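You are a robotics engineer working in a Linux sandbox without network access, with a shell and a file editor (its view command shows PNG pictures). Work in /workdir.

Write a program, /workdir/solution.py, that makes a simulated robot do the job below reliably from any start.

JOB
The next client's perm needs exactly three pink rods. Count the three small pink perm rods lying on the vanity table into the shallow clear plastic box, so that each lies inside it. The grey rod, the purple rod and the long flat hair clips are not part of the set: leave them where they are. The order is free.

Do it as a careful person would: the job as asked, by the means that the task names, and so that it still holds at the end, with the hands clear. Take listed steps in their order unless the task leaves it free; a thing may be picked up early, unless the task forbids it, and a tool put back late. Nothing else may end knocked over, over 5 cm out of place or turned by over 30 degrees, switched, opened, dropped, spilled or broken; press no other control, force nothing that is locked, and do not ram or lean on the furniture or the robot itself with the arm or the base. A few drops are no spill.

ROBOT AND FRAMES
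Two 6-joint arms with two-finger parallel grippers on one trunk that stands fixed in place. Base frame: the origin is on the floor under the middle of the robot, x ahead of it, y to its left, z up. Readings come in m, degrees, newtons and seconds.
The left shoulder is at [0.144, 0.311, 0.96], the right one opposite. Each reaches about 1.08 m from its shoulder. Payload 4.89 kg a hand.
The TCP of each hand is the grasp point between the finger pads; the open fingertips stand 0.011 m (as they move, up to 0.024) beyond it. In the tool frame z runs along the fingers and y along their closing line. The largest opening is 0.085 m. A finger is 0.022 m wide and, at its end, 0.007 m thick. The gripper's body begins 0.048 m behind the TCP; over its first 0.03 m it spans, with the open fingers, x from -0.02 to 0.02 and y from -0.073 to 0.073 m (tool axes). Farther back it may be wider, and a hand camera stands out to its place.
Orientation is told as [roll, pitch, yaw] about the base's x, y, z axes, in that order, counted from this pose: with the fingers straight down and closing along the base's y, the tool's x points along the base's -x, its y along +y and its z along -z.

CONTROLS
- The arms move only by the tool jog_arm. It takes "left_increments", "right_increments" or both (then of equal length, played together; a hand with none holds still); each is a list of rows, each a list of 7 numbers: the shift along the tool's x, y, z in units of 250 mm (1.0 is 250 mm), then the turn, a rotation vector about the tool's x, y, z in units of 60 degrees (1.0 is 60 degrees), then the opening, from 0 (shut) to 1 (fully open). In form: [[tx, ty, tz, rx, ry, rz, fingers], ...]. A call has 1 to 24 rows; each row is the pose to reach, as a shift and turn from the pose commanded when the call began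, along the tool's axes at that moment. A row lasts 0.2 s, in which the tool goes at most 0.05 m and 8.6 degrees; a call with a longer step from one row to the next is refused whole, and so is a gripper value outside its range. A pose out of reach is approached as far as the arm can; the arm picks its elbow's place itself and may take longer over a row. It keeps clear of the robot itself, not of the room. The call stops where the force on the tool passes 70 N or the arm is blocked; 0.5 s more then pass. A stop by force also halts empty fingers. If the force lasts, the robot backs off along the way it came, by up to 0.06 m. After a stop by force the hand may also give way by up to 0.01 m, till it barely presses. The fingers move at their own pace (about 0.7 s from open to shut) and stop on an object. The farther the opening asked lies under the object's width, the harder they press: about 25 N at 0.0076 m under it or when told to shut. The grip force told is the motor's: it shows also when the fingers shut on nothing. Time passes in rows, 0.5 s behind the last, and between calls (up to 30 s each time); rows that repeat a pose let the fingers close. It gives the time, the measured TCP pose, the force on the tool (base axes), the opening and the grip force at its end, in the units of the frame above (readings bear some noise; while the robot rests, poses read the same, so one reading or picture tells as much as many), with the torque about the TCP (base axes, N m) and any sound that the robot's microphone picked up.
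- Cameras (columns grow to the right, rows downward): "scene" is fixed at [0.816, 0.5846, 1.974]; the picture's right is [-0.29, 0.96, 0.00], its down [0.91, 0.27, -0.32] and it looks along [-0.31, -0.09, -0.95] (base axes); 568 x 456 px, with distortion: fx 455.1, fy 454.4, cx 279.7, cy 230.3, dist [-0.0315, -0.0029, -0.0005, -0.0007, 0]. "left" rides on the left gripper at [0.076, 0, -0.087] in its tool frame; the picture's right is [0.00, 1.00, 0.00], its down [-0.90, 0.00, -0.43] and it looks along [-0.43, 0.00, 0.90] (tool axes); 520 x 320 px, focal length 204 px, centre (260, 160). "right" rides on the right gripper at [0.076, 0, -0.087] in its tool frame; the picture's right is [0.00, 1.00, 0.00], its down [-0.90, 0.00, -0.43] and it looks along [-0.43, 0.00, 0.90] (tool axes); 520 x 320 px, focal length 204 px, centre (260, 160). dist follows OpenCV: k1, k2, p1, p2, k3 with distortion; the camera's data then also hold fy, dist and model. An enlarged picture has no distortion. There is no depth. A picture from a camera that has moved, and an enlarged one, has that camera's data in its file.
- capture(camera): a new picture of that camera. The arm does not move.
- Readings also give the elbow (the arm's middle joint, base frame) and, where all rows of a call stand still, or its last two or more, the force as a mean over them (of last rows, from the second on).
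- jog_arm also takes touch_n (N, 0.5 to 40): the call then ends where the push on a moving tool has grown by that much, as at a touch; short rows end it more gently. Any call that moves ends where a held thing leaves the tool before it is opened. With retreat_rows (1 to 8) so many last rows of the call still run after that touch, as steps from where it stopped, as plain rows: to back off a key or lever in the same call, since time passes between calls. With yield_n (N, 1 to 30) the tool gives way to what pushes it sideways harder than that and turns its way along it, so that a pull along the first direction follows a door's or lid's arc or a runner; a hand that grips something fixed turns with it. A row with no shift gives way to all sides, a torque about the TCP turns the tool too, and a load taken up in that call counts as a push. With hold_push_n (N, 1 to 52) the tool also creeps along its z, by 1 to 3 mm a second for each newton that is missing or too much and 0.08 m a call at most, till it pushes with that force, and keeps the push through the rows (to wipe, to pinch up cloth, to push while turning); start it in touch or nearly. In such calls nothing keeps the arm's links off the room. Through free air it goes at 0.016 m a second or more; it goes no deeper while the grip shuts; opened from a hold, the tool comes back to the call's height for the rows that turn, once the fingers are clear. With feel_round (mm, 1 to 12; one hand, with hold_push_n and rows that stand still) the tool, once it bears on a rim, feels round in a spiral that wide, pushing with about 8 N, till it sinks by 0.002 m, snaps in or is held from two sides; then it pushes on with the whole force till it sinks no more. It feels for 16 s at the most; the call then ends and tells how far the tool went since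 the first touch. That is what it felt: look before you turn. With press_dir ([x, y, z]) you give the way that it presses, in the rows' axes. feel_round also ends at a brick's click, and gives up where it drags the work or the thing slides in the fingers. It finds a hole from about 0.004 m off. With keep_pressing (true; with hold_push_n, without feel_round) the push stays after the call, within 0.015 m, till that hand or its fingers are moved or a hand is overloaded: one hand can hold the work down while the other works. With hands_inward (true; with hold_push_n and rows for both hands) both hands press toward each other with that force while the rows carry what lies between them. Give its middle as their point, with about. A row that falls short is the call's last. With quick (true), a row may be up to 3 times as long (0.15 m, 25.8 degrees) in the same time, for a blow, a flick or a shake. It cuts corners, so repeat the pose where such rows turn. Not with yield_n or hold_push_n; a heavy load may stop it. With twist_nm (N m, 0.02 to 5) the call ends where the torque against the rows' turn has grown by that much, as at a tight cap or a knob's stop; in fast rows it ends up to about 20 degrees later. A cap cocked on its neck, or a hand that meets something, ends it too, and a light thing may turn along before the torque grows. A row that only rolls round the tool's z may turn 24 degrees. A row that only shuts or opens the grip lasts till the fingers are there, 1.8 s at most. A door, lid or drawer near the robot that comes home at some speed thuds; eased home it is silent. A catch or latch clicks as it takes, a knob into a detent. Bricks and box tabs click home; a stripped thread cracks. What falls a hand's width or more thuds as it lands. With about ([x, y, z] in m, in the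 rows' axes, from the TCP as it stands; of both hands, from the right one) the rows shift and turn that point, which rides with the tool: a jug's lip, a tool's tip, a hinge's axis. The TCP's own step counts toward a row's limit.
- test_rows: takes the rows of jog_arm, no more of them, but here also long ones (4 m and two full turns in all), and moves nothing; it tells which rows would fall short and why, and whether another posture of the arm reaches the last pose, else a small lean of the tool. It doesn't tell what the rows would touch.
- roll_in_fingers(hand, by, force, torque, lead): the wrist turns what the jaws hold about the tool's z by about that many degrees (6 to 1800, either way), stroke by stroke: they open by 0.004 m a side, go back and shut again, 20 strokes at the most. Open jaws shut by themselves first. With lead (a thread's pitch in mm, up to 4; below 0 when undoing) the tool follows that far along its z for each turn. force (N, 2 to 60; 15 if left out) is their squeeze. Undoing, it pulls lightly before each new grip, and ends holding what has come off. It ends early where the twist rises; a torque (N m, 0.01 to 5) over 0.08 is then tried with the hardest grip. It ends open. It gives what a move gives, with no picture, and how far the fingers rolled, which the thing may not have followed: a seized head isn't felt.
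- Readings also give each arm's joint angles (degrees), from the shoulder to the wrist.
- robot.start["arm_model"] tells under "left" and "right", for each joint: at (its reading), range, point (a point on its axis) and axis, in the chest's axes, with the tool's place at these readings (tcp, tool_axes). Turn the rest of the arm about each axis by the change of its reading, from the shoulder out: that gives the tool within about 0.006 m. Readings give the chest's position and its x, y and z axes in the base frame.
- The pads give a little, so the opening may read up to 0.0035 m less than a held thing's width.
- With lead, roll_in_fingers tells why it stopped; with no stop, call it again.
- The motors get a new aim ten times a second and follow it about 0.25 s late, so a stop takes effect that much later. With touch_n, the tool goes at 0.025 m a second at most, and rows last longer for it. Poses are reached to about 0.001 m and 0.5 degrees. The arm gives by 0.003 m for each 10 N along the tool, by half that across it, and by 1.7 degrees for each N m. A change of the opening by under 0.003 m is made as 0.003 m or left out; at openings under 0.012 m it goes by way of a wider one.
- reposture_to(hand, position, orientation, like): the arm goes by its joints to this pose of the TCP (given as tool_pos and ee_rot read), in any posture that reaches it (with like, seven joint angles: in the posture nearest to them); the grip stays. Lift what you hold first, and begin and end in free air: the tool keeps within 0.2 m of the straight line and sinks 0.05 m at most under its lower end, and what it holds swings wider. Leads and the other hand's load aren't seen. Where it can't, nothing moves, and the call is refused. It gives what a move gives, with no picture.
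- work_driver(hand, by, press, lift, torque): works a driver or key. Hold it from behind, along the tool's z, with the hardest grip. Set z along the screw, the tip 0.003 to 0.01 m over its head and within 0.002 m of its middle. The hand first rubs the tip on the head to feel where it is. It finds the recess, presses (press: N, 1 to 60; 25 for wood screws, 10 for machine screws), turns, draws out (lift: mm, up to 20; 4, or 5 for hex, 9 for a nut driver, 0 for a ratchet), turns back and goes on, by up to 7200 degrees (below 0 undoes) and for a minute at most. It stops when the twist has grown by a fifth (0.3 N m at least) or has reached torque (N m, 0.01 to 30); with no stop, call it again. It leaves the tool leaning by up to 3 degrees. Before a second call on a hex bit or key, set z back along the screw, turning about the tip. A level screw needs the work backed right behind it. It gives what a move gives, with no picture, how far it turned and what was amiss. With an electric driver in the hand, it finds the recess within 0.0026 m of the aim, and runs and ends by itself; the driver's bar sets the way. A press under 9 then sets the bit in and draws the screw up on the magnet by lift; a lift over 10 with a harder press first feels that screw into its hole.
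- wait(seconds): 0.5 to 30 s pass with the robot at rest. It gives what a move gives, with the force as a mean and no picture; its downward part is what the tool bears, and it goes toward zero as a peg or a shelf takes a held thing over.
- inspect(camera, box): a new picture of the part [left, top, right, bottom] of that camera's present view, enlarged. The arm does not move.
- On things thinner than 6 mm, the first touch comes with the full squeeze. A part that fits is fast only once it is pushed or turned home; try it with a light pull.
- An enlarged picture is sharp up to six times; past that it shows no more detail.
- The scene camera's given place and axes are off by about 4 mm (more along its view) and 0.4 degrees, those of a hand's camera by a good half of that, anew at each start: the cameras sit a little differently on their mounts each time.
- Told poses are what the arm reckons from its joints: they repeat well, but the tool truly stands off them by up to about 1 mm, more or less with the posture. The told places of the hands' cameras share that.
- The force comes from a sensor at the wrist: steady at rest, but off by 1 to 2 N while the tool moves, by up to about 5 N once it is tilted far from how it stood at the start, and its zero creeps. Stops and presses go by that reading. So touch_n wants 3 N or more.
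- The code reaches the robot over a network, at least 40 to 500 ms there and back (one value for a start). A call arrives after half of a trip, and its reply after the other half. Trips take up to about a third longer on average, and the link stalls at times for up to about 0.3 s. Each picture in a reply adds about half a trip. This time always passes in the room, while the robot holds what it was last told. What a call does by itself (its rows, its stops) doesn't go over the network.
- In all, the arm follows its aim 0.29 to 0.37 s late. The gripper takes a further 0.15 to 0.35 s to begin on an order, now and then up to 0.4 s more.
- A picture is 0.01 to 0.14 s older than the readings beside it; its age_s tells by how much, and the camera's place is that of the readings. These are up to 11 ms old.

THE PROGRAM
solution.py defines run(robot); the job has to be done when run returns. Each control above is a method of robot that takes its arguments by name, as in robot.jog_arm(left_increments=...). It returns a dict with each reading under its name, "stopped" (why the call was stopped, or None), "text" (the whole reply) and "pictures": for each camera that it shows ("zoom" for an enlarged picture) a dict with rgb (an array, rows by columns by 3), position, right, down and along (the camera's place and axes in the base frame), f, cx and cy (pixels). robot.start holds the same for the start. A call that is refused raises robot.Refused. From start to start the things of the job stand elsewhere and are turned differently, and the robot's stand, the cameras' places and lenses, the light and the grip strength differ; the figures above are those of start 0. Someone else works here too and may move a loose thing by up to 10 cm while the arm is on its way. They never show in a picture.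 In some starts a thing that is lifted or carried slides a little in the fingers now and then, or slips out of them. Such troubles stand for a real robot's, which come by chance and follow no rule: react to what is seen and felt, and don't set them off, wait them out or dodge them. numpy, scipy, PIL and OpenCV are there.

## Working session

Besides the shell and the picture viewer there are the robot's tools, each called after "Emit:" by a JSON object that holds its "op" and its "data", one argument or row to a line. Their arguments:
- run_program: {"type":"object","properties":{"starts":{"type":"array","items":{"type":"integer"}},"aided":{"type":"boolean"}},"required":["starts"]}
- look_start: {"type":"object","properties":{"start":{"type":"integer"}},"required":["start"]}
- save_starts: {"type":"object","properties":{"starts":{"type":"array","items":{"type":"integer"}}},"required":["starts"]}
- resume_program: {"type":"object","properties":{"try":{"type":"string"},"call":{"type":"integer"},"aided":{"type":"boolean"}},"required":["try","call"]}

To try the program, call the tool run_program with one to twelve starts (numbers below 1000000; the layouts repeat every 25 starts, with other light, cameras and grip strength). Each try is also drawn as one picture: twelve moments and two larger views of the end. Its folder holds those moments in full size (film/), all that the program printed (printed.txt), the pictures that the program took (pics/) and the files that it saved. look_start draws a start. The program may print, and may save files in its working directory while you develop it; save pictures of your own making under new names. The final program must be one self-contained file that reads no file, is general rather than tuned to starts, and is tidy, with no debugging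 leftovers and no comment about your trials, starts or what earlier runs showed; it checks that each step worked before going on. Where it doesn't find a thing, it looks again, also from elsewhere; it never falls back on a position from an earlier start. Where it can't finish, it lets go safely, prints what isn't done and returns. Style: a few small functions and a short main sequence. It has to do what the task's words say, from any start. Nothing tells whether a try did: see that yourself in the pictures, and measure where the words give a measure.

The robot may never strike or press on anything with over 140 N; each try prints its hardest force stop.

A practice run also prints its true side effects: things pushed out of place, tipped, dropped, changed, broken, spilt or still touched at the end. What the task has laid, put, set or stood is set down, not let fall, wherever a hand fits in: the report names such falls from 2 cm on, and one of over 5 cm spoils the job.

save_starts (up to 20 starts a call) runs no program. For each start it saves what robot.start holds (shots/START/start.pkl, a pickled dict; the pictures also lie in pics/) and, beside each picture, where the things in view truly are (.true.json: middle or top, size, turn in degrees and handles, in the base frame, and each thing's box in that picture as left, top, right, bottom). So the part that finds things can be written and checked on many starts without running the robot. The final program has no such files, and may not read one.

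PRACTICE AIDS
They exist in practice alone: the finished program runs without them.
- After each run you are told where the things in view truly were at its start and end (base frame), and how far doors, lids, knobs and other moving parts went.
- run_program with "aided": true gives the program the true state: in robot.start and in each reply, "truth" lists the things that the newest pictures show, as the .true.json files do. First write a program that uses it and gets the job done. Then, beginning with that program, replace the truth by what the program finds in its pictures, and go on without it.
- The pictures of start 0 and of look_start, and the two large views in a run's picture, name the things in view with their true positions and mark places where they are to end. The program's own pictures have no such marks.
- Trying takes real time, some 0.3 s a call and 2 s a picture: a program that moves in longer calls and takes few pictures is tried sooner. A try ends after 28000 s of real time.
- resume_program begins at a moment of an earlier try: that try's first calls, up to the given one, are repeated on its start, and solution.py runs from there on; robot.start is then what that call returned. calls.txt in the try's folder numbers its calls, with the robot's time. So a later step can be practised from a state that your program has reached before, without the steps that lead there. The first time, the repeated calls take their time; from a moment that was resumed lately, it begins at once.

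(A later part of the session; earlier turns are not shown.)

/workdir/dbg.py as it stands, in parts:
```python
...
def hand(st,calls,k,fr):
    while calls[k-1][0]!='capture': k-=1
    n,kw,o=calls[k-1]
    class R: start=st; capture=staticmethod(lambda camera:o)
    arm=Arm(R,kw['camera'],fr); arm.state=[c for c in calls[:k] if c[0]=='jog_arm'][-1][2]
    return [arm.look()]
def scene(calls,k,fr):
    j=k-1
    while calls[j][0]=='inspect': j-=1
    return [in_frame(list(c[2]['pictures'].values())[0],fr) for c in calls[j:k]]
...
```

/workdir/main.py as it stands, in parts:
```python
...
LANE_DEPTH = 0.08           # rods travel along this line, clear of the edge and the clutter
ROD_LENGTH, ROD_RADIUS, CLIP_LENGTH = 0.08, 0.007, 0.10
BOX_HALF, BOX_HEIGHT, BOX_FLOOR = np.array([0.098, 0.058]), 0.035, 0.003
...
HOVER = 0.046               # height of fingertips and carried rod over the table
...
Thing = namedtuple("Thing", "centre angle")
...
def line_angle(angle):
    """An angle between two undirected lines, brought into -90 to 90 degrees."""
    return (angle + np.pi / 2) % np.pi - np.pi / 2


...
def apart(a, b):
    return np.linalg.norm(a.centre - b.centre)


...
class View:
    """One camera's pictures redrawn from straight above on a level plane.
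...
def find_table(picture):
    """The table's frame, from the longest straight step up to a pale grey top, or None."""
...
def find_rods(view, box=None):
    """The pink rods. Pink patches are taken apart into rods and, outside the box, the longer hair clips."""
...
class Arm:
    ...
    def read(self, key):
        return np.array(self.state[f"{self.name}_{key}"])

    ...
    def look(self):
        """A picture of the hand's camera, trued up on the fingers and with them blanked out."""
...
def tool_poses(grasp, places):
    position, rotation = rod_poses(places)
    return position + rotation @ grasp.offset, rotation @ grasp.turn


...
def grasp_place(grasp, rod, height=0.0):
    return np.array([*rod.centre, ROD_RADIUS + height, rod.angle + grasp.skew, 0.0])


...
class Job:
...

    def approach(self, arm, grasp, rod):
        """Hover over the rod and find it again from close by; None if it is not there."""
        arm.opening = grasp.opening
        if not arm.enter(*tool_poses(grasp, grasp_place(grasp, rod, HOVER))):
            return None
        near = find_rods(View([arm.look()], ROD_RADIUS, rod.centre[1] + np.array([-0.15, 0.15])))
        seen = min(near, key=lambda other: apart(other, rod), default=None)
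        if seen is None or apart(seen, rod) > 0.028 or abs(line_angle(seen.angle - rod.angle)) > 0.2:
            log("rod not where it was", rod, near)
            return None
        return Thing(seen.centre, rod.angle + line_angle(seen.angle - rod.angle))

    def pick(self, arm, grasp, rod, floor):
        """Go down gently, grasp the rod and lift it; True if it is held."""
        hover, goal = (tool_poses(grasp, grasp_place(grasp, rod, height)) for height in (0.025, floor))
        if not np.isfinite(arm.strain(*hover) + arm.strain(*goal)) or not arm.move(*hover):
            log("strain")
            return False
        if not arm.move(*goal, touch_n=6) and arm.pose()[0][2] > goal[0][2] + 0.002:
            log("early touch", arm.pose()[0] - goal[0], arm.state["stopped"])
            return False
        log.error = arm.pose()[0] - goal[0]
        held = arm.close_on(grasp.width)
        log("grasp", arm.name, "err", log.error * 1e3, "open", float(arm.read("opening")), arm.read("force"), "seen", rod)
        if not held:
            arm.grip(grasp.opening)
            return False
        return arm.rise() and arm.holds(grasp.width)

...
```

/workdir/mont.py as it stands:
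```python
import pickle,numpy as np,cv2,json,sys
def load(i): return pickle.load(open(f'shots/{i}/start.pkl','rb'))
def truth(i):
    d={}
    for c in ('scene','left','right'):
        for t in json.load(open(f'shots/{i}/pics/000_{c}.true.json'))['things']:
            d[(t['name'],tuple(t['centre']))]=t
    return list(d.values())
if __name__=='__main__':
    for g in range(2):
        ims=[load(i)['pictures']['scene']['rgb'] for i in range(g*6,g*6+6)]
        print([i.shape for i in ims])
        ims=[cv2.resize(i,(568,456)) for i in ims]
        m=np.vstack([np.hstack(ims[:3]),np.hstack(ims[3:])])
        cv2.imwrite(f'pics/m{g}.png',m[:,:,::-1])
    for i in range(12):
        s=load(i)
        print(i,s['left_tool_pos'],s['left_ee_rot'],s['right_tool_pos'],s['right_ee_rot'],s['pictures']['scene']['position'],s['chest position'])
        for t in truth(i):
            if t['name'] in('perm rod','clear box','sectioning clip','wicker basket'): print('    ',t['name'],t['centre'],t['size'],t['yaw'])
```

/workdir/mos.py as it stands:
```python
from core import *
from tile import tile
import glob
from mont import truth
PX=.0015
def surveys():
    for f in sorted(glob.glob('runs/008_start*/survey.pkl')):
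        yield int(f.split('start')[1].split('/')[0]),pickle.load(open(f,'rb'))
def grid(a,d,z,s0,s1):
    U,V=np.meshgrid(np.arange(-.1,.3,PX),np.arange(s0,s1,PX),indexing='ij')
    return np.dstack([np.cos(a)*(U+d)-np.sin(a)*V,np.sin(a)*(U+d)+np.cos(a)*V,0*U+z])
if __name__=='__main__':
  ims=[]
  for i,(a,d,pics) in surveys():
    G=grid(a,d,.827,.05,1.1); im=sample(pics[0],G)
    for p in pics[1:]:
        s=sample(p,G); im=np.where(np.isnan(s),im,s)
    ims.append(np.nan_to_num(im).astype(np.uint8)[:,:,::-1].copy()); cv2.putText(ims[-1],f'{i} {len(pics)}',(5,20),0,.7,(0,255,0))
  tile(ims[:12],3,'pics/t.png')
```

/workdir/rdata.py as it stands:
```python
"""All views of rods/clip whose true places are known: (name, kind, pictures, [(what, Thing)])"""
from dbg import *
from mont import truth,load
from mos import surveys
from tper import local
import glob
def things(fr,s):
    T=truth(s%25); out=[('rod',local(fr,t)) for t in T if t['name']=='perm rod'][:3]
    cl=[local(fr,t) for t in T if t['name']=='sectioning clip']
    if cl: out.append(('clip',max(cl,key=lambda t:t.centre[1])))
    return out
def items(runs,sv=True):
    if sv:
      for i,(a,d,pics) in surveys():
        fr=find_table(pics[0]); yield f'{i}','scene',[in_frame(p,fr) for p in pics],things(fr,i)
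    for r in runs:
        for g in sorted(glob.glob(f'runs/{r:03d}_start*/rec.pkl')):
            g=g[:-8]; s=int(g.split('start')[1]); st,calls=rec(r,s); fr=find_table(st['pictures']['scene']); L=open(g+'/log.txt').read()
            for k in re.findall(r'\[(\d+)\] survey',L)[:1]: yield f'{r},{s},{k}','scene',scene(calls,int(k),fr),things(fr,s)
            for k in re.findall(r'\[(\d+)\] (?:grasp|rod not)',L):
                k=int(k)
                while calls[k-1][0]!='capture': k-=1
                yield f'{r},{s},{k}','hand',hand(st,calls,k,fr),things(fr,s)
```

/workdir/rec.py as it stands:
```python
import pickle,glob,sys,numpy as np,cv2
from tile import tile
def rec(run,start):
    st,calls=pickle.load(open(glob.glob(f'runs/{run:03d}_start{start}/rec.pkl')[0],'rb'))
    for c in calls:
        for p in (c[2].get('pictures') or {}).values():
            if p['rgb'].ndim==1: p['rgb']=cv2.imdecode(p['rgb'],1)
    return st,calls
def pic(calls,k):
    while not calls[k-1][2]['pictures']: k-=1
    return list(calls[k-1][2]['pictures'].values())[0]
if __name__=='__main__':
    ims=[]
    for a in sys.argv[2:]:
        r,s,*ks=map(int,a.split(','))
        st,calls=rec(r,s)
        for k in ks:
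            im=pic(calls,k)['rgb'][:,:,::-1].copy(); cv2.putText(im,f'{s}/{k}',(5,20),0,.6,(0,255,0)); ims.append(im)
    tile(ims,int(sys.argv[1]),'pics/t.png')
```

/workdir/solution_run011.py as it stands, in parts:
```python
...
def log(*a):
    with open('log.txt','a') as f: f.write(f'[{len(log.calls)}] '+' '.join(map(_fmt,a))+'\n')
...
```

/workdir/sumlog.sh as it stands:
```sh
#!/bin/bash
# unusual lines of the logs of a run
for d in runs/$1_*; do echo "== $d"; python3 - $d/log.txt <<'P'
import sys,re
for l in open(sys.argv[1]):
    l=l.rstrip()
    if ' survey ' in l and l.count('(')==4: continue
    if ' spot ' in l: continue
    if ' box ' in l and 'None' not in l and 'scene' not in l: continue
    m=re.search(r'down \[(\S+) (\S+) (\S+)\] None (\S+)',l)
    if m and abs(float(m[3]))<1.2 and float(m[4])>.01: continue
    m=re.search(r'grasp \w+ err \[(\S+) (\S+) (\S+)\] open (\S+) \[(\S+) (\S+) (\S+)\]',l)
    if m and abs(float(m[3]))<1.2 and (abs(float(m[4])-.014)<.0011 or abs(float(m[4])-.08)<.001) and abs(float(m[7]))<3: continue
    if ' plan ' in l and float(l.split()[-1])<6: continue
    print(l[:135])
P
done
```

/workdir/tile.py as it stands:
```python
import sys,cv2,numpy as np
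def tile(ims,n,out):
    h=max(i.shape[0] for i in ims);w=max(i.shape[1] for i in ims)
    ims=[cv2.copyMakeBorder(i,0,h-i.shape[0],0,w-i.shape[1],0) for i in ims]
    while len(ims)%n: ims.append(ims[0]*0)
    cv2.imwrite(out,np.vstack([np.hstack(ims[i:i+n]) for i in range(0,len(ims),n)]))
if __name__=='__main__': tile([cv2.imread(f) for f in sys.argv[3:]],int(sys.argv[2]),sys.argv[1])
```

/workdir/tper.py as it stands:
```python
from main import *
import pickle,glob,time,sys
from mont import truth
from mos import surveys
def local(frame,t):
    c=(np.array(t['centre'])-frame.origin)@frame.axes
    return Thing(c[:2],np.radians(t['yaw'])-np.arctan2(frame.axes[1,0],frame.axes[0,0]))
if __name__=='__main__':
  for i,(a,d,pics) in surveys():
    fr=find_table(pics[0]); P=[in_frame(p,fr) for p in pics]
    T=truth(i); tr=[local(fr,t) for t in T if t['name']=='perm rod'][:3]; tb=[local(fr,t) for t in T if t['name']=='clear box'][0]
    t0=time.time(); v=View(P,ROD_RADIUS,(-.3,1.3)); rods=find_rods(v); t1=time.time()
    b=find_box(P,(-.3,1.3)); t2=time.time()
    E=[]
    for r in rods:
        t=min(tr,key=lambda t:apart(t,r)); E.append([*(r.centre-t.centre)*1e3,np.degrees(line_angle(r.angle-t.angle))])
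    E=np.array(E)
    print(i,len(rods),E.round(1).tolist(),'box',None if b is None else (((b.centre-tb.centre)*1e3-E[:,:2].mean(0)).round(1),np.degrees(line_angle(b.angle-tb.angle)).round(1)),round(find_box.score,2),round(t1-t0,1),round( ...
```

View /workdir/pics/t.png

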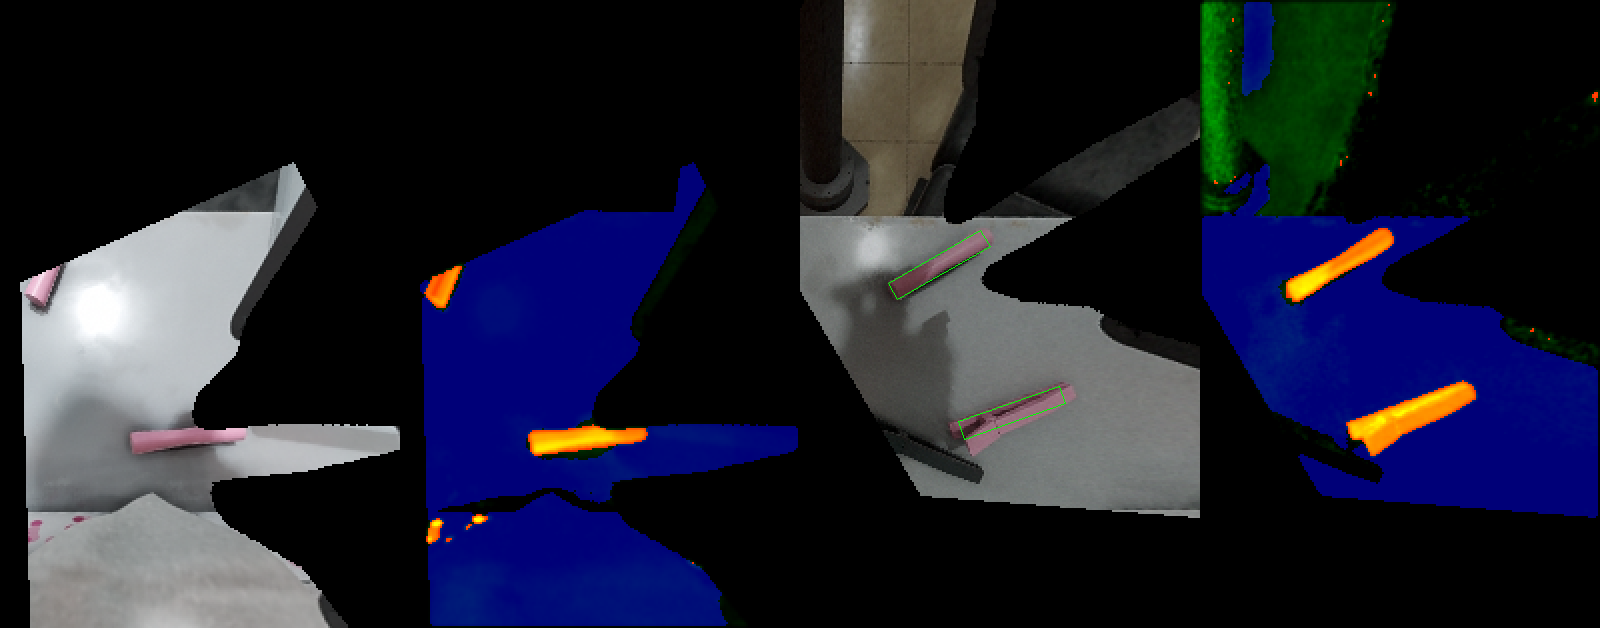

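```bash
cd /workdir && python3 - <<'P'
s=open('main.py').read()
a=s.index('    def approach(self'); b=s.index('    def pick(self')
s=s[:a]+'''    def approach(self, arm, grasp, rod):
        """Hover over the rod and find it again from close by, or from higher up; None if it is not there."""
        arm.opening = grasp.opening
        for go, height in ((arm.enter, HOVER), (arm.move, HOVER + 0.05)):
            if not go(*tool_poses(grasp, grasp_place(grasp, rod, height))):
                break
            near = find_rods(View([arm.look()], ROD_RADIUS, rod.centre[1] + np.array([-0.15, 0.15])))
            seen = min(near, key=lambda other: apart(other, rod), default=None)
            if seen and apart(seen, rod) < 0.028 and abs(line_angle(seen.angle - rod.angle)) < 0.2:
                return Thing(seen.centre, rod.angle + line_angle(seen.angle - rod.angle))
            log("rod not where it was", rod, near)
        return None

'''+s[b:]
open('main.py','w').write(s)
P
cat > lstat.py <<'P'
from rdata import *
import main
# the clip length at which each rod would be lost / each clip would pass for a rod
Ls=[.088,.090,.092,.094,.096,.098,.100]
bad={L:[[],[]] for L in Ls}; N=0
runs=list(map(int,sys.argv[1:]))
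for r in runs:
  for g in sorted(glob.glob(f'runs/{r:03d}_start*/rec.pkl')):
    g=g[:-8]; s=int(g.split('start')[1]); st,calls=rec(r,s); fr=find_table(st['pictures']['scene']); T=open(g+'/log.txt').read()
    clip=[t for w,t in things(fr,s) if w=='clip']; first=True
    for k,w in re.findall(r'\[(\d+)\] (survey|grasp|rod not|close look|box)',T):
        k=int(k)
        if w=='survey':
            if not first: continue
            first=False
        while not calls[k-1][2]['pictures']: k-=1
        sc=calls[k-1][1]['camera']=='scene'
        if sc and w!='survey': continue
        v=View(scene(calls,k,fr) if sc else hand(st,calls,k,fr),ROD_RADIUS,(-.1,1.05)); N+=1
        for L in Ls[::2]:
            main.CLIP_LENGTH=L; R=find_rods(v)
            isclip=[any(apart(c,x)<.035 for c in clip) for x in R]
            if any(isclip): bad[L][0].append(f'{s}/{k}')
            n=len(R)-sum(isclip)
            if w=='survey' and n<3 or w=='grasp' and n<1: bad[L][1].append(f'{s}/{k}')
print(N)
for L in Ls[::2]: print(L,'clip as rod',bad[L][0],'rod lost',bad[L][1])
P
(timeout 560 python3 lstat.py 10 11 > ls1.out 2>&1 &); timeout 560 python3 lstat.py 12 13; sleep 5; cat ls1.out
```

```text
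155
0.088 clip as rod [] rod lost ['165/14', '166/11', '165/23']
0.092 clip as rod ['169/57', '184/95'] rod lost ['166/11', '165/23']
0.096 clip as rod ['169/57', '184/95'] rod lost []
0.1 clip as rod ['169/57', '184/95'] rod lost []
109
0.088 clip as rod [] rod lost ['157/11']
0.092 clip as rod [] rod lost []
0.096 clip as rod [] rod lost []
0.1 clip as rod [] rod lost []
```

```bash
cd /workdir && sed -i 's/= 0.08, 0.007, 0.10$/= 0.08, 0.007, 0.098/' main.py && grep -n "CLIP_LENGTH =" main.py | head -1 && cat main.py dev.py > solution.py && python3 -c "import solution" && cp main.py main_v14.py
```

```text
26:ROD_LENGTH, ROD_RADIUS, CLIP_LENGTH = 0.08, 0.007, 0.098
```

Emit:
{"op": "run_program", "data": {
  "starts": [178,186,188,182,185,180,177]
}}

```text
start 178: the program ran to its end; ended at 131 s after 85 calls; force stops 0; side effects: none; picture: runs/014_start178/film.png
truly, at the start (base frame, m): perm rod middle [0.96, 0.106, 0.828], turned 11.0 degrees; clear box middle [0.827, -0.068, 0.837], turned 127.0 degrees; perm rod middle [0.817, -0.231, 0.828], turned -128.0 degrees; perm rod middle [0.653, -0.201, 0.828], turned 110.0 degrees; perm rod middle [1.18, 0.218, 0.828], turned 25.0 degrees; perm rod middle [1.141, 0.284, 0.828], turned 38.0 degrees; pleated face mask middle [0.525, -0.523, 1.143], turned -128.0 degrees; sectioning clip lever middle [0.657, -0.361, 0.832], turned to -0.0 degrees (shut 0.0, open 30.0); sectioning clip middle [0.658, -0.361, 0.821], turned -115.0 degrees; sectioning clip lever middle [0.629, -0.431, 0.832], turned to -0.0 degrees (shut 0.0, open 30.0); sectioning clip middle [0.629, -0.431, 0.821], turned -160.0 degrees; make-up brush middle [0.772, -0.463, 0.909], turned -109.0 degrees; lattice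 table bin middle [0.7, -0.537, 0.915], turned -135.0 degrees; comb middle [0.801, -0.469, 0.914], turned 66.0 degrees; right glass cabinet door middle [0.443, -0.649, 1.282], turned to 7.0 degrees (shut 0.0, open 100.0); lattice brush pot middle [0.785, -0.467, 0.878], turned -135.0 degrees
truly, at the end (base frame, m): perm rod middle [0.817, -0.037, 0.831], turned -54.0 degrees; clear box middle [0.827, -0.068, 0.837], turned 127.0 degrees; perm rod middle [0.832, -0.1, 0.831], turned -52.0 degrees; perm rod middle [0.874, -0.087, 0.831], turned 113.0 degrees; perm rod middle [1.18, 0.218, 0.828], turned 25.0 degrees; perm rod middle [1.141, 0.284, 0.828], turned 38.0 degrees; pleated face mask middle [0.525, -0.523, 1.143], turned -128.0 degrees; right glass cabinet door middle [0.443, -0.649, 1.282], turned to 7.0 degrees (shut 0.0, open 100.0); sectioning clip lever middle [0.629, -0.431, 0.832], turned to -0.0 degrees (shut 0.0, open 30.0); sectioning clip middle [0.629, -0.431, 0.821], turned -160.0 degrees; sectioning clip lever middle [0.657, -0.361, 0.832], turned to -0.0 degrees (shut 0.0, open 30.0); sectioning clip middle [0.658, -0.361, 0.821], turned -115.0 degrees
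truly, parts that move: sectioning clip lever turns from 0 (shut) to 30 (open) degrees: -0 at the start, -0 to -0 on the way, -0 at the end; sectioning clip lever turns from 0 (shut) to 30 (open) degrees: -0 at the start, -0 to -0 on the way, -0 at the end; right glass cabinet door turns from 0 (shut) to 100 (open) degrees: 7 at the start, 7 to 7 on the way, 7 at the end; rose water spray trigger turns from 0 (shut) to 22 (open) degrees: -0 at the start, -0 to -0 on the way, -0 at the end; sectioning clip lever turns from 0 (shut) to 30 (open) degrees: -0 at the start, -0 to -0 on the way, -0 at the end
Done: three pink rods lie in the box.

start 186: the program ran to its end; ended at 139 s after 81 calls; force stops 0; side effects: none; picture: runs/014_start186/film.png
truly, at the start (base frame, m): perm rod middle [1.066, 0.15, 0.828], turned -80.0 degrees; clear box middle [0.801, -0.071, 0.837], turned 55.0 degrees; perm rod middle [0.62, -0.226, 0.828], turned 108.0 degrees; perm rod middle [0.746, -0.309, 0.828], turned 66.0 degrees; perm rod middle [0.931, 0.047, 0.828], turned 135.0 degrees; perm rod middle [1.215, 0.294, 0.828], turned -128.0 degrees; make-up brush middle [0.736, -0.498, 0.909], turned -109.0 degrees; paper tissue middle [0.822, -0.354, 0.884], its own corners [[0.9, -0.292, 0.889], [0.839, -0.378, 0.889], [0.742, -0.418, 0.885], [0.796, -0.313, 0.823]], 76% lying open; sectioning clip lever middle [0.622, -0.396, 0.832], turned to -0.0 degrees (shut 0.0, open 30.0); comb middle [0.766, -0.504, 0.914], turned 66.0 degrees; sectioning clip middle [0.622, -0.396, 0.821], turned -115.0 degrees; lattice brush pot middle [0.75, -0.502, 0.878], turned -135.0 degrees; sectioning clip lever middle [0.594, -0.467, 0.832], turned to -0.0 degrees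 (shut 0.0, open 30.0); sectioning clip middle [0.594, -0.467, 0.821], turned -160.0 degrees; tissue box middle [0.852, -0.357, 0.854], turned -135.0 degrees; lattice table bin middle [0.665, -0.573, 0.915], turned -135.0 degrees
truly, at the end (base frame, m): perm rod middle [0.83, -0.054, 0.831], turned -111.0 degrees; clear box middle [0.801, -0.071, 0.837], turned 55.0 degrees; perm rod middle [0.783, -0.123, 0.831], turned -171.0 degrees; perm rod middle [0.776, -0.072, 0.831], turned 54.0 degrees; perm rod middle [0.931, 0.047, 0.828], turned 135.0 degrees; perm rod middle [1.215, 0.294, 0.828], turned -128.0 degrees; pleated face mask middle [0.489, -0.558, 1.143], turned -128.0 degrees; right glass cabinet door middle [0.408, -0.684, 1.282], turned to 7.0 degrees (shut 0.0, open 100.0); sectioning clip lever middle [0.594, -0.467, 0.832], turned to -0.0 degrees (shut 0.0, open 30.0); sectioning clip middle [0.594, -0.467, 0.821], turned -160.0 degrees; sectioning clip lever middle [0.622, -0.396, 0.832], turned to -0.0 degrees (shut 0.0, open 30.0); sectioning clip middle [0.622, -0.396, 0.821], turned -115.0 degrees; lattice table bin middle [0.665, -0.573, 0.915], turned -135.0 degrees; powder compact lid middle [0.542, -0.662, 0.85], turned to -0.0 degrees (shut 0.0, open 115.0); powder compact middle [0.542, -0.663, 0.841], turned -135.0 degrees; nail polish bottle middle [0.489, -0.709, 0.872], turned -135.0 degrees
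truly, parts that move: sectioning clip lever turns from 0 (shut) to 30 (open) degrees: -0 at the start, -0 to -0 on the way, -0 at the end; sectioning clip lever turns from 0 (shut) to 30 (open) degrees: -0 at the start, -0 to -0 on the way, -0 at the end; right glass cabinet door turns from 0 (shut) to 100 (open) degrees: 7 at the start, 7 to 7 on the way, 7 at the end; powder compact lid turns from 0 (shut) to 115 (open) degrees: -0 at the start, -0 to -0 on the way, -0 at the end; sectioning clip lever turns from 0 (shut) to 30 (open) degrees: -0 at the start, -0 to -0 on the way, -0 at the end; reclining chair leg rest turns from 0 (shut) to 44 (open) degrees: -0 at the start, -0 to -0 on the way, -0 at the end
Done: three pink rods lie in the box.

start 188: the program ran to its end; ended at 128 s after 82 calls; force stops 0; side effects: none; picture: runs/014_start188/film.png
truly, at the start (base frame, m): perm rod middle [1.041, 0.105, 0.828], turned 42.0 degrees; clear box middle [0.822, -0.043, 0.837], turned -150.0 degrees; perm rod middle [0.791, -0.254, 0.828], turned -58.0 degrees; perm rod middle [0.642, -0.196, 0.828], turned -173.0 degrees; perm rod middle [1.227, 0.155, 0.828], turned -161.0 degrees; perm rod middle [1.291, 0.269, 0.828], turned 23.0 degrees; pleated face mask middle [0.489, -0.558, 1.143], turned -128.0 degrees; sectioning clip lever middle [0.622, -0.396, 0.832], turned to -0.0 degrees (shut 0.0, open 30.0); sectioning clip middle [0.622, -0.396, 0.821], turned -115.0 degrees; sectioning clip lever middle [0.594, -0.467, 0.832], turned to -0.0 degrees (shut 0.0, open 30.0); sectioning clip middle [0.594, -0.466, 0.821], turned -160.0 degrees; make-up brush middle [0.737, -0.498, 0.909], turned -109.0 degrees; lattice table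 bin middle [0.665, -0.572, 0.915], turned -135.0 degrees; comb middle [0.766, -0.504, 0.914], turned 66.0 degrees; lattice brush pot middle [0.75, -0.502, 0.878], turned -135.0 degrees; right glass cabinet door middle [0.408, -0.684, 1.282], turned to 7.0 degrees (shut 0.0, open 100.0)
truly, at the end (base frame, m): perm rod middle [0.84, -0.022, 0.831], turned 25.0 degrees; clear box middle [0.822, -0.043, 0.837], turned -150.0 degrees; perm rod middle [0.771, -0.07, 0.831], turned -60.0 degrees; perm rod middle [0.833, -0.062, 0.831], turned -135.0 degrees; perm rod middle [1.227, 0.155, 0.828], turned -161.0 degrees; perm rod middle [1.291, 0.269, 0.828], turned 23.0 degrees; pleated face mask middle [0.489, -0.558, 1.143], turned -128.0 degrees; right glass cabinet door middle [0.408, -0.684, 1.282], turned to 7.0 degrees (shut 0.0, open 100.0); sectioning clip lever middle [0.594, -0.467, 0.832], turned to -0.0 degrees (shut 0.0, open 30.0); sectioning clip lever middle [0.622, -0.396, 0.832], turned to -0.0 degrees (shut 0.0, open 30.0); sectioning clip middle [0.594, -0.466, 0.821], turned -160.0 degrees; sectioning clip middle [0.622, -0.396, 0.821], turned -115.0 degrees; lattice table bin middle [0.665, -0.572, 0.915], turned -135.0 degrees
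truly, parts that move: sectioning clip lever turns from 0 (shut) to 30 (open) degrees: -0 at the start, -0 to -0 on the way, -0 at the end; sectioning clip lever turns from 0 (shut) to 30 (open) degrees: -0 at the start, -0 to -0 on the way, -0 at the end; right glass cabinet door turns from 0 (shut) to 100 (open) degrees: 7 at the start, 7 to 7 on the way, 7 at the end; rose water spray trigger turns from 0 (shut) to 22 (open) degrees: -0 at the start, -0 to -0 on the way, -0 at the end; aloe water spray trigger turns from 0 (shut) to 22 (open) degrees: -0 at the start, -0 to -0 on the way, -0 at the end; sectioning clip lever turns from 0 (shut) to 30 (open) degrees: -0 at the start, -0 to -0 on the way, -0 at the end; reclining chair leg rest turns from 0 (shut) to 44 (open) degrees: -0 at the start, -0 to -0 on the way, -0 at the end
Done: three pink rods lie in the box.

start 182: the program ran to its end; ended at 154 s after 78 calls; force stops 0; side effects: none; picture: runs/014_start182/film.png
truly, at the start (base frame, m): perm rod middle [1.0, 0.037, 0.828], turned 23.0 degrees; clear box middle [0.861, -0.106, 0.837], turned 105.0 degrees; perm rod middle [0.844, -0.258, 0.828], turned -149.0 degrees; perm rod middle [0.744, -0.297, 0.828], turned 173.0 degrees; perm rod middle [1.249, 0.153, 0.828], turned -77.0 degrees; perm rod middle [1.251, 0.261, 0.828], turned 156.0 degrees; pleated face mask middle [0.56, -0.558, 1.143], turned -128.0 degrees; sectioning clip lever middle [0.693, -0.396, 0.832], turned to -0.0 degrees (shut 0.0, open 30.0); sectioning clip lever middle [0.665, -0.467, 0.832], turned to -0.0 degrees (shut 0.0, open 30.0); sectioning clip middle [0.693, -0.396, 0.821], turned -115.0 degrees; sectioning clip middle [0.665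, -0.466, 0.821], turned -160.0 degrees; lattice table bin middle [0.736, -0.572, 0.915], turned -135.0 degrees; right glass cabinet door middle [0.479, -0.684, 1.282], turned to 7.0 degrees (shut 0.0, open 100.0); make-up brush middle [0.807, -0.498, 0.909], turned -109.0 degrees; powder compact lid middle [0.613, -0.662, 0.85], turned to -0.0 degrees (shut 0.0, open 115.0)
truly, at the end (base frame, m): perm rod middle [0.852, -0.074, 0.831], turned 15.0 degrees; clear box middle [0.861, -0.106, 0.837], turned 105.0 degrees; perm rod middle [0.873, -0.15, 0.831], turned -162.0 degrees; perm rod middle [0.862, -0.108, 0.831], turned -165.0 degrees; perm rod middle [1.249, 0.153, 0.828], turned -77.0 degrees; perm rod middle [1.251, 0.261, 0.828], turned 156.0 degrees; pleated face mask middle [0.56, -0.558, 1.143], turned -128.0 degrees; right glass cabinet door middle [0.479, -0.684, 1.282], turned to 7.0 degrees (shut 0.0, open 100.0); sectioning clip lever middle [0.665, -0.467, 0.832], turned to -0.0 degrees (shut 0.0, open 30.0)
truly, parts that move: sectioning clip lever turns from 0 (shut) to 30 (open) degrees: -0 at the start, -0 to -0 on the way, -0 at the end; sectioning clip lever turns from 0 (shut) to 30 (open) degrees: -0 at the start, -0 to -0 on the way, -0 at the end; right glass cabinet door turns from 0 (shut) to 100 (open) degrees: 7 at the start, 7 to 7 on the way, 7 at the end; powder compact lid turns from 0 (shut) to 115 (open) degrees: -0 at the start, -0 to -0 on the way, -0 at the end; sectioning clip lever turns from 0 (shut) to 30 (open) degrees: -0 at the start, -0 to -0 on the way, -0 at the end; reclining chair leg rest turns from 0 (shut) to 44 (open) degrees: -0 at the start, -0 to -0 on the way, -0 at the end
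Done: three pink rods lie in the box.

start 185: the program ran to its end; ended at 162 s after 80 calls; force stops 0; side effects: none; picture: runs/014_start185/film.png
truly, at the start (base frame, m): perm rod middle [1.048, 0.206, 0.828], turned 169.0 degrees; clear box middle [0.916, 0.033, 0.837], turned 143.0 degrees; perm rod middle [0.882, -0.174, 0.828], turned 131.0 degrees; perm rod middle [0.762, -0.094, 0.828], turned 104.0 degrees; perm rod middle [1.177, 0.247, 0.828], turned 78.0 degrees; perm rod middle [1.354, 0.35, 0.828], turned 152.0 degrees; pleated face mask middle [0.525, -0.523, 1.143], turned -128.0 degrees; sectioning clip lever middle [0.657, -0.361, 0.832], turned to -0.0 degrees (shut 0.0, open 30.0); sectioning clip middle [0.658, -0.361, 0.821], turned -115.0 degrees; sectioning clip lever middle [0.629, -0.431, 0.832], turned to -0.0 degrees (shut 0.0, open 30.0); sectioning clip middle [0.629, -0.431, 0.821], turned -160.0 degrees; make-up brush middle [0.772, -0.463, 0.909], turned -109.0 degrees; paper tissue middle [0.858, -0.319, 0.884], its own corners [[0.936, -0.256, 0.889], [0.874, -0.343, 0.889], [0.778, -0.383, 0.885], [0.832, -0.278, 0.823]], 76% lying open; lattice table bin middle [0.7, -0.537, 0.915], turned -135.0 degrees; comb middle [0.801, -0.469, 0.914], turned 66.0 degrees
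truly, at the end (base frame, m): perm rod middle [0.883, 0.042, 0.831], turned 143.0 degrees; clear box middle [0.916, 0.033, 0.837], turned 143.0 degrees; perm rod middle [0.951, -0.005, 0.831], turned -112.0 degrees; perm rod middle [0.916, 0.061, 0.831], turned 143.0 degrees; perm rod middle [1.177, 0.247, 0.828], turned 78.0 degrees; perm rod middle [1.354, 0.35, 0.828], turned 152.0 degrees; pleated face mask middle [0.525, -0.523, 1.143], turned -128.0 degrees; right glass cabinet door middle [0.443, -0.649, 1.282], turned to 7.0 degrees (shut 0.0, open 100.0); sectioning clip lever middle [0.629, -0.431, 0.832], turned to -0.0 degrees (shut 0.0, open 30.0); sectioning clip lever middle [0.657, -0.361, 0.832], turned to -0.0 degrees (shut 0.0, open 30.0); sectioning clip middle [0.629, -0.431, 0.821], turned -160.0 degrees; sectioning clip middle [0.658, -0.361, 0.821], turned -115.0 degrees
truly, parts that move: sectioning clip lever turns from 0 (shut) to 30 (open) degrees: -0 at the start, -0 to -0 on the way, -0 at the end; sectioning clip lever turns from 0 (shut) to 30 (open) degrees: -0 at the start, -0 to -0 on the way, -0 at the end; right glass cabinet door turns from 0 (shut) to 100 (open) degrees: 7 at the start, 7 to 7 on the way, 7 at the end; aloe water spray trigger turns from 0 (shut) to 22 (open) degrees: -0 at the start, -0 to -0 on the way, -0 at the end; sectioning clip lever turns from 0 (shut) to 30 (open) degrees: -0 at the start, -0 to -0 on the way, -0 at the end
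Done: three pink rods lie in the box.

start 180: the program ran to its end; ended at 134 s after 76 calls; force stops 0; side effects: none; picture: runs/014_start180/film.png
truly, at the start (base frame, m): perm rod middle [1.092, 0.238, 0.828], turned -96.0 degrees; clear box middle [0.884, -0.004, 0.837], turned -95.0 degrees; perm rod middle [0.593, -0.273, 0.828], turned -111.0 degrees; perm rod middle [0.829, -0.17, 0.828], turned 123.0 degrees; perm rod middle [1.083, 0.12, 0.828], turned 176.0 degrees; perm rod middle [1.194, 0.285, 0.828], turned 80.0 degrees; pleated face mask middle [0.525, -0.523, 1.143], turned -128.0 degrees; sectioning clip lever middle [0.657, -0.361, 0.832], turned to -0.0 degrees (shut 0.0, open 30.0); make-up brush middle [0.772, -0.463, 0.909], turned -109.0 degrees; sectioning clip lever middle [0.629, -0.431, 0.832], turned to -0.0 degrees (shut 0.0, open 30.0); sectioning clip middle [0.658, -0.361, 0.821], turned -115.0 degrees; lattice table bin middle [0.7, -0.537, 0.915], turned -135.0 degrees; sectioning clip middle [0.629, -0.431, 0.821], turned -160.0 degrees; comb middle [0.801, -0.469, 0.914], turned 66.0 degrees; right glass cabinet door middle [0.443, -0.649, 1.282], turned to 7.0 degrees (shut 0.0, open 100.0); lattice brush pot middle [0.785, -0.467, 0.878], turned -135.0 degrees
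truly, at the end (base frame, m): perm rod middle [0.86, -0.007, 0.831], turned -97.0 degrees; clear box middle [0.884, -0.004, 0.837], turned -95.0 degrees; perm rod middle [0.894, 0.044, 0.831], turned -110.0 degrees; perm rod middle [0.875, -0.066, 0.831], turned 175.0 degrees; perm rod middle [1.083, 0.12, 0.828], turned 176.0 degrees; perm rod middle [1.194, 0.285, 0.828], turned 80.0 degrees; pleated face mask middle [0.525, -0.523, 1.143], turned -128.0 degrees; right glass cabinet door middle [0.443, -0.649, 1.282], turned to 7.0 degrees (shut 0.0, open 100.0); sectioning clip lever middle [0.629, -0.431, 0.832], turned to -0.0 degrees (shut 0.0, open 30.0); sectioning clip middle [0.629, -0.431, 0.821], turned -160.0 degrees; sectioning clip lever middle [0.657, -0.361, 0.832], turned to -0.0 degrees (shut 0.0, open 30.0); sectioning clip middle [0.658, -0.361, 0.821], turned -115.0 degrees; nail polish bottle middle [0.525, -0.673, 0.872], turned -135.0 degrees; powder compact lid middle [0.577, -0.627, 0.85], turned to -0.0 degrees (shut 0.0, open 115.0); lattice table bin middle [0.7, -0.537, 0.915], turned -135.0 degrees; powder compact middle [0.578, -0.627, 0.841], turned -135.0 degrees
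truly, parts that move: sectioning clip lever turns from 0 (shut) to 30 (open) degrees: -0 at the start, -0 to -0 on the way, -0 at the end; sectioning clip lever turns from 0 (shut) to 30 (open) degrees: -0 at the start, -0 to -0 on the way, -0 at the end; right glass cabinet door turns from 0 (shut) to 100 (open) degrees: 7 at the start, 7 to 7 on the way, 7 at the end; powder compact lid turns from 0 (shut) to 115 (open) degrees: -0 at the start, -0 to -0 on the way, -0 at the end; sectioning clip lever turns from 0 (shut) to 30 (open) degrees: -0 at the start, -0 to -0 on the way, -0 at the end; top left vanity drawer slides from 0 (shut) to 310 (open) mm: 0 at the start, 0 to 0 on the way, 0 at the end
Done: three pink rods lie in the box.

start 177: the program ran to its end; ended at 129 s after 78 calls; force stops 0; side effects: none; picture: runs/014_start177/film.png
truly, at the start (base frame, m): perm rod middle [1.029, 0.108, 0.828], turned -34.0 degrees; clear box middle [0.856, -0.03, 0.837], turned -174.0 degrees; perm rod middle [0.61, -0.298, 0.828], turned -11.0 degrees; perm rod middle [0.697, -0.151, 0.828], turned 72.0 degrees; perm rod middle [1.228, 0.175, 0.828], turned 5.0 degrees; perm rod middle [1.272, 0.347, 0.828], turned 171.0 degrees; pleated face mask middle [0.525, -0.523, 1.143], turned -128.0 degrees; sectioning clip lever middle [0.657, -0.361, 0.832], turned to -0.0 degrees (shut 0.0, open 30.0); sectioning clip middle [0.658, -0.361, 0.821], turned -115.0 degrees; sectioning clip lever middle [0.629, -0.431, 0.832], turned to -0.0 degrees (shut 0.0, open 30.0); sectioning clip middle [0.629, -0.431, 0.821], turned -160.0 degrees; make-up brush middle [0.772, -0.463, 0.909], turned -109.0 degrees; lattice table bin middle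 [0.7, -0.537, 0.915], turned -135.0 degrees; comb middle [0.801, -0.469, 0.914], turned 66.0 degrees; lattice brush pot middle [0.785, -0.467, 0.878], turned -135.0 degrees; paper tissue middle [0.858, -0.319, 0.884], its own corners [[0.936, -0.256, 0.889], [0.874, -0.343, 0.889], [0.778, -0.383, 0.885], [0.832, -0.278, 0.823]], 76% lying open
truly, at the end (base frame, m): perm rod middle [0.887, -0.036, 0.831], turned 5.0 degrees; clear box middle [0.856, -0.03, 0.837], turned -174.0 degrees; perm rod middle [0.885, -0.003, 0.831], turned 20.0 degrees; perm rod middle [0.814, -0.036, 0.831], turned 96.0 degrees; perm rod middle [1.228, 0.175, 0.828], turned 5.0 degrees; perm rod middle [1.272, 0.347, 0.828], turned 171.0 degrees; pleated face mask middle [0.525, -0.523, 1.143], turned -128.0 degrees; right glass cabinet door middle [0.443, -0.649, 1.282], turned to 7.0 degrees (shut 0.0, open 100.0); sectioning clip lever middle [0.629, -0.431, 0.832], turned to -0.0 degrees (shut 0.0, open 30.0); sectioning clip middle [0.629, -0.431, 0.821], turned -160.0 degrees; sectioning clip lever middle [0.657, -0.361, 0.832], turned to -0.0 degrees (shut 0.0, open 30.0); sectioning clip middle [0.658, -0.361, 0.821], turned -115.0 degrees
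truly, parts that move: sectioning clip lever turns from 0 (shut) to 30 (open) degrees: -0 at the start, -0 to -0 on the way, -0 at the end; sectioning clip lever turns from 0 (shut) to 30 (open) degrees: -0 at the start, -0 to -0 on the way, -0 at the end; right glass cabinet door turns from 0 (shut) to 100 (open) degrees: 7 at the start, 7 to 7 on the way, 7 at the end; sectioning clip lever turns from 0 (shut) to 30 (open) degrees: -0 at the start, -0 to -0 on the way, -0 at the end; reclining chair leg rest turns from 0 (shut) to 44 (open) degrees: -0 at the start, -0 to -0 on the way, -0 at the end
Done: three pink rods lie in the box.
```

```bash
cd /workdir && ./sumlog.sh 014 | grep -v " span "; grep -h " box " runs/014_*/log.txt | awk '{print $NF}' | sort -g | head -4
python3 - <<'P'
from rec import rec
st,calls=rec(14,178)
for k,(n,kw,o) in enumerate(calls,1):
    if n=='jog_arm' and len(list(kw.values())[0])==1:
        a=list(kw)[0].split('_')[0]; print(k,round(list(kw.values())[0][0][6]*85,1),o[a+'_opening'],o[a+'_force'],o[a+'_tool_pos'][2],o['time_s'])
P
```

```text
== runs/014_start177
[41] grasp right err [0.2 0.1 -0.5] open 0.0161 [-0.1 -0.2 0.1] seen (0.048,0.384,-62)
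[55] plan (0.081,0.216,33) right skew/lean/roll [0.0 8.0 0.0] 0.014 14.09
== runs/014_start178
[32] plan (0.186,0.410,-83) right skew/lean/roll [48.0 15.0 0.0] 0.014 25.5
[48] grasp right err [-0.3 -0.2 0.2] open 0.016 [0.8 -0.4 2.3] seen (0.181,0.411,-82)
== runs/014_start180
[9] plan (0.043,0.932,-51) left skew/lean/roll [0.0 44.0 -44.0] 0.08 10.18
[20] down [-0.3 -0.5 1.8] None 0.0803 [0.6 0.4 3.5]
== runs/014_start182
[9] plan (0.071,0.722,68) right skew/lean/roll [0.0 36.6 7.0] 0.014 6.635
== runs/014_start185
[32] plan (0.185,0.496,-4) right skew/lean/roll [-16.0 15.0 0.0] 0.014 10.07
== runs/014_start186
[9] plan (0.094,0.869,-35) left skew/lean/roll [32.0 48.0 0.0] 0.014 23.87
[23] grasp left err [-0.4 -0.1 -0.5] open 0.0161 [1.0 1.8 0.5] seen (0.091,0.862,-34)
[37] plan (0.191,0.317,-68) right skew/lean/roll [0.0 15.0 -15.0] 0.08 10.27
== runs/014_start188
[10] plan (0.110,0.817,87) left skew/lean/roll [0.0 44.0 -44.0] 0.08 9.62
[21] STOP jog_arm stopped in row 2 (left hand): the held thing left the tool;
[21] down [0.3 0.4 27.7] stopped in row 2 (left hand): the held thing left the tool;  0.0648 [-0.5 0.6 0.2]
[32] plan (0.189,0.386,-13) right skew/lean/roll [-16.0 8.0 0.0] 0.014 10.56
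[58] plan (0.043,0.319,52) right skew/lean/roll [0.0 8.0 0.0] 0.014 9.542
0.1916
0.1982
0.2158
0.2179
15 28.0 0.0283 [0.6, -0.5, 0.5] 0.8487 24.1
16 21.0 0.0216 [0.5, -0.4, 0.3] 0.8487 25.4
17 14.0 0.0144 [0.1, -0.4, 0.5] 0.8487 26.7
18 0.0 0.0144 [0.7, -0.6, 0.5] 0.8487 28.1
23 25.0 0.0248 [0.2, 0.0, 0.6] 0.8539 37.8
38 77.0 0.0772 [0.2, -0.3, -0.6] 0.8476 62.8
39 70.0 0.0699 [0.3, -0.3, -0.2] 0.8476 64.3
40 63.0 0.0632 [-0.3, -0.4, 0.2] 0.8476 65.5
41 56.0 0.056 [0.1, -0.2, -0.3] 0.8476 66.6
42 49.0 0.0491 [-0.1, -0.1, 0.1] 0.8476 67.9
43 42.0 0.042 [0.0, -0.2, 0.2] 0.8476 69.3
44 35.0 0.0352 [0.4, -0.2, 0.7] 0.8479 70.6
45 28.0 0.0276 [-0.2, 0.0, 1.7] 0.8485 72.0
46 21.0 0.0204 [0.2, -0.2, -0.3] 0.8477 73.3
47 14.0 0.016 [0.9, -0.7, 2.2] 0.8481 74.8
48 0.0 0.016 [0.8, -0.4, 2.3] 0.8481 76.2
53 25.0 0.0256 [0.4, 0.4, -0.1] 0.853 84.7
68 28.0 0.0283 [0.2, -0.3, 0.1] 0.8467 109.0
69 21.0 0.0212 [0.5, -0.3, 0.2] 0.8467 110.3
70 14.0 0.0144 [0.5, 0.0, 0.4] 0.8467 111.6
71 0.0 0.014 [0.4, 0.0, 0.2] 0.8467 113.0
76 25.0 0.0248 [-0.8, -0.3, -0.3] 0.8543 122.2
```

View /workdir/runs/014_start185/film.png

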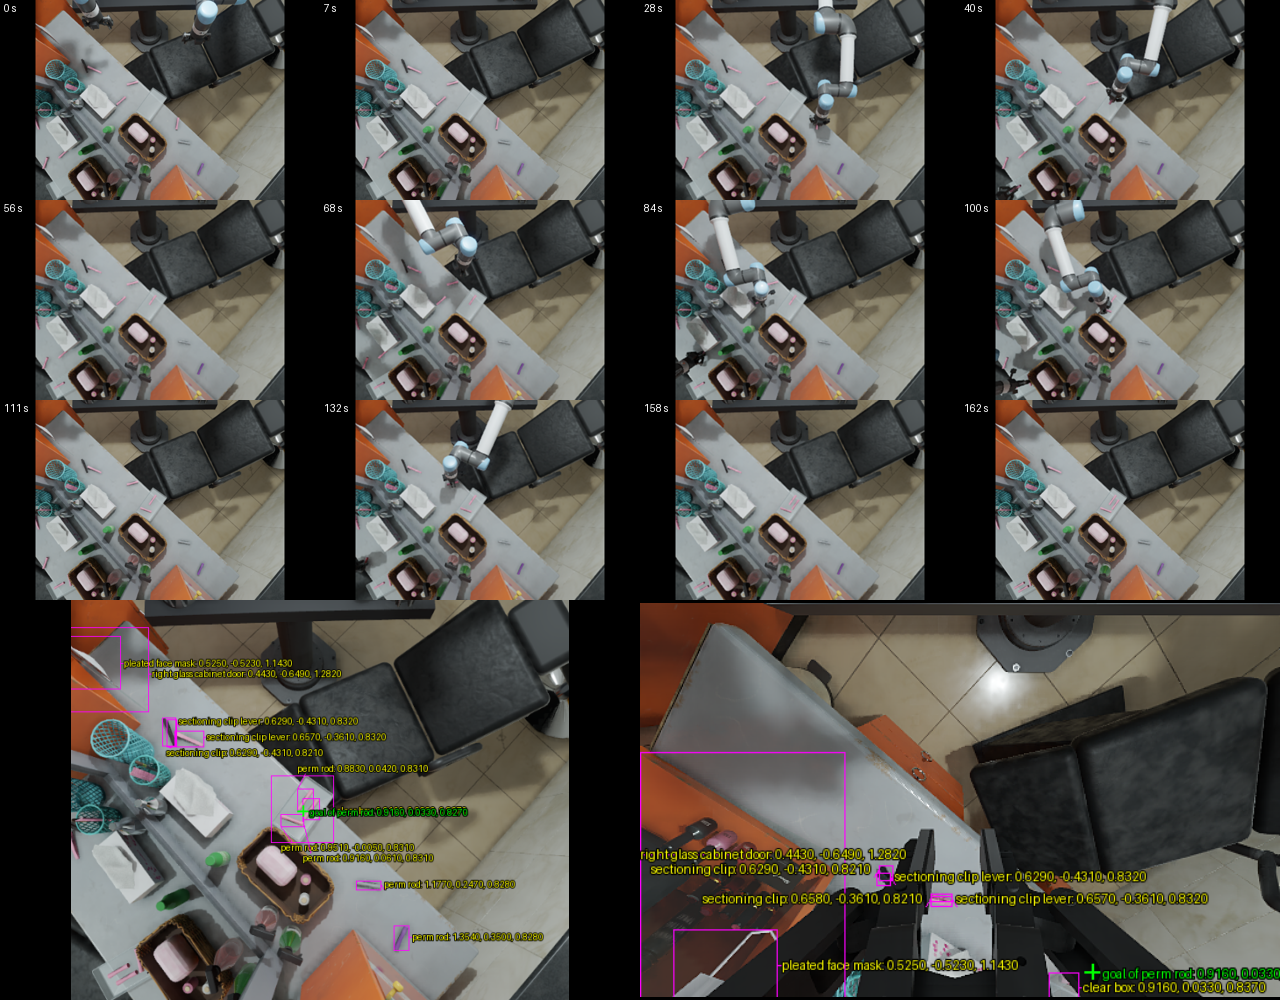

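```bash
cd /workdir && cut -c1-170 runs/014_start188/log.txt | head -12; python3 - <<'P'
from rec import rec
st,calls=rec(14,188)
for k in range(14,25):
    n,kw,o=calls[k-1]
    print(k,n,{a:(len(b) if isinstance(b,list) else b) for a,b in kw.items()},o.get('left_tool_pos'),o.get('left_ee_rot'),o.get('left_force'),o.get('left_opening'),o.get('left_grasp_force'),(o.get('stopped') or '')[:200])
P
python3 rec.py 2 14,188,13,20
```

```text
[3] span [-1385.5 1152.5]
[10] survey (0.059,0.557,75) [(0.043,0.319,52) (0.110,0.817,87) (0.189,0.386,-13)] 0.4529
[10] plan (0.110,0.817,87) left skew/lean/roll [0.0 44.0 -44.0] 0.08 9.62
[17] grasp left err [0.1 0.1 0.3] open 0.0801 [-0.7 1.1 1.0] seen (0.110,0.811,88)
[19] spot [15.0 13.0] [-0.0 40.0]
[20] box (0.060,0.551,75) (0.065,0.551,75) 0.4063
[21] STOP jog_arm stopped in row 2 (left hand): the held thing left the tool; 
[21] down [0.3 0.4 27.7] stopped in row 2 (left hand): the held thing left the tool;  0.0648 [-0.5 0.6 0.2]
[32] survey (0.059,0.557,75) [(0.043,0.319,52) (0.059,0.583,70) (0.189,0.386,-13)] 0.4532
[32] plan (0.189,0.386,-13) right skew/lean/roll [-16.0 8.0 0.0] 0.014 10.56
[43] grasp right err [0.2 0.3 -0.4] open 0.0139 [-0.2 -0.2 0.3] seen (0.195,0.380,-14)
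[45] spot [-60.0 -0.0] [-90.0 8.0]
14 jog_arm {'left_increments': 3} [1.037, 0.1105, 0.8633] [0.1, -44.0, -47.4] [-1.4, 1.8, 0.0] 0.0852 0.0 
15 jog_arm {'left_increments': 4, 'touch_n': 6} [1.0372, 0.1106, 0.8386] [0.1, -44.0, -47.4] [-1.3, 1.2, 0.4] 0.0852 0.0 
16 jog_arm {'left_increments': 1} [1.0372, 0.1106, 0.8386] [0.1, -44.0, -47.4] [-1.2, 1.3, 0.3] 0.0804 0.0 
17 jog_arm {'left_increments': 1} [1.0372, 0.1107, 0.8389] [0.1, -44.0, -47.4] [-0.7, 1.1, 1.0] 0.0801 24.9 
18 jog_arm {'left_increments': 4} [1.0372, 0.1108, 0.8824] [0.1, -43.9, -47.4] [-0.6, 1.4, 0.4] 0.0801 24.6 
19 jog_arm {'left_increments': 11} [0.8278, -0.025, 0.8839] [-0.2, -3.8, -59.7] [-0.5, 0.1, -0.1] 0.0801 25.2 
20 capture {'camera': 'left'} None None None None None 
21 jog_arm {'left_increments': 4, 'touch_n': 5} [0.8278, -0.0251, 0.8687] [-0.3, -4.0, -59.7] [-0.5, 0.6, 0.2] 0.0648 0.5 stopped in row 2 (left hand): the held thing left the tool; the commanded pose is now the measured one
22 jog_arm {'left_increments': 1} [0.8277, -0.025, 0.8687] [-0.2, -4.0, -59.7] [-0.5, 0.5, 0.3] 0.0852 0.0 
23 jog_arm {'left_increments': 3} [0.828, -0.0251, 0.8778] [-0.2, -4.0, -59.7] [-0.3, 0.0, -0.1] 0.0852 0.2 
24 jog_arm {'left_increments': 8} [0.7662, 0.037, 1.0199] [-0.2, -4.0, -59.7] [-1.0, -0.5, -0.5] 0.0852 0.0 
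```

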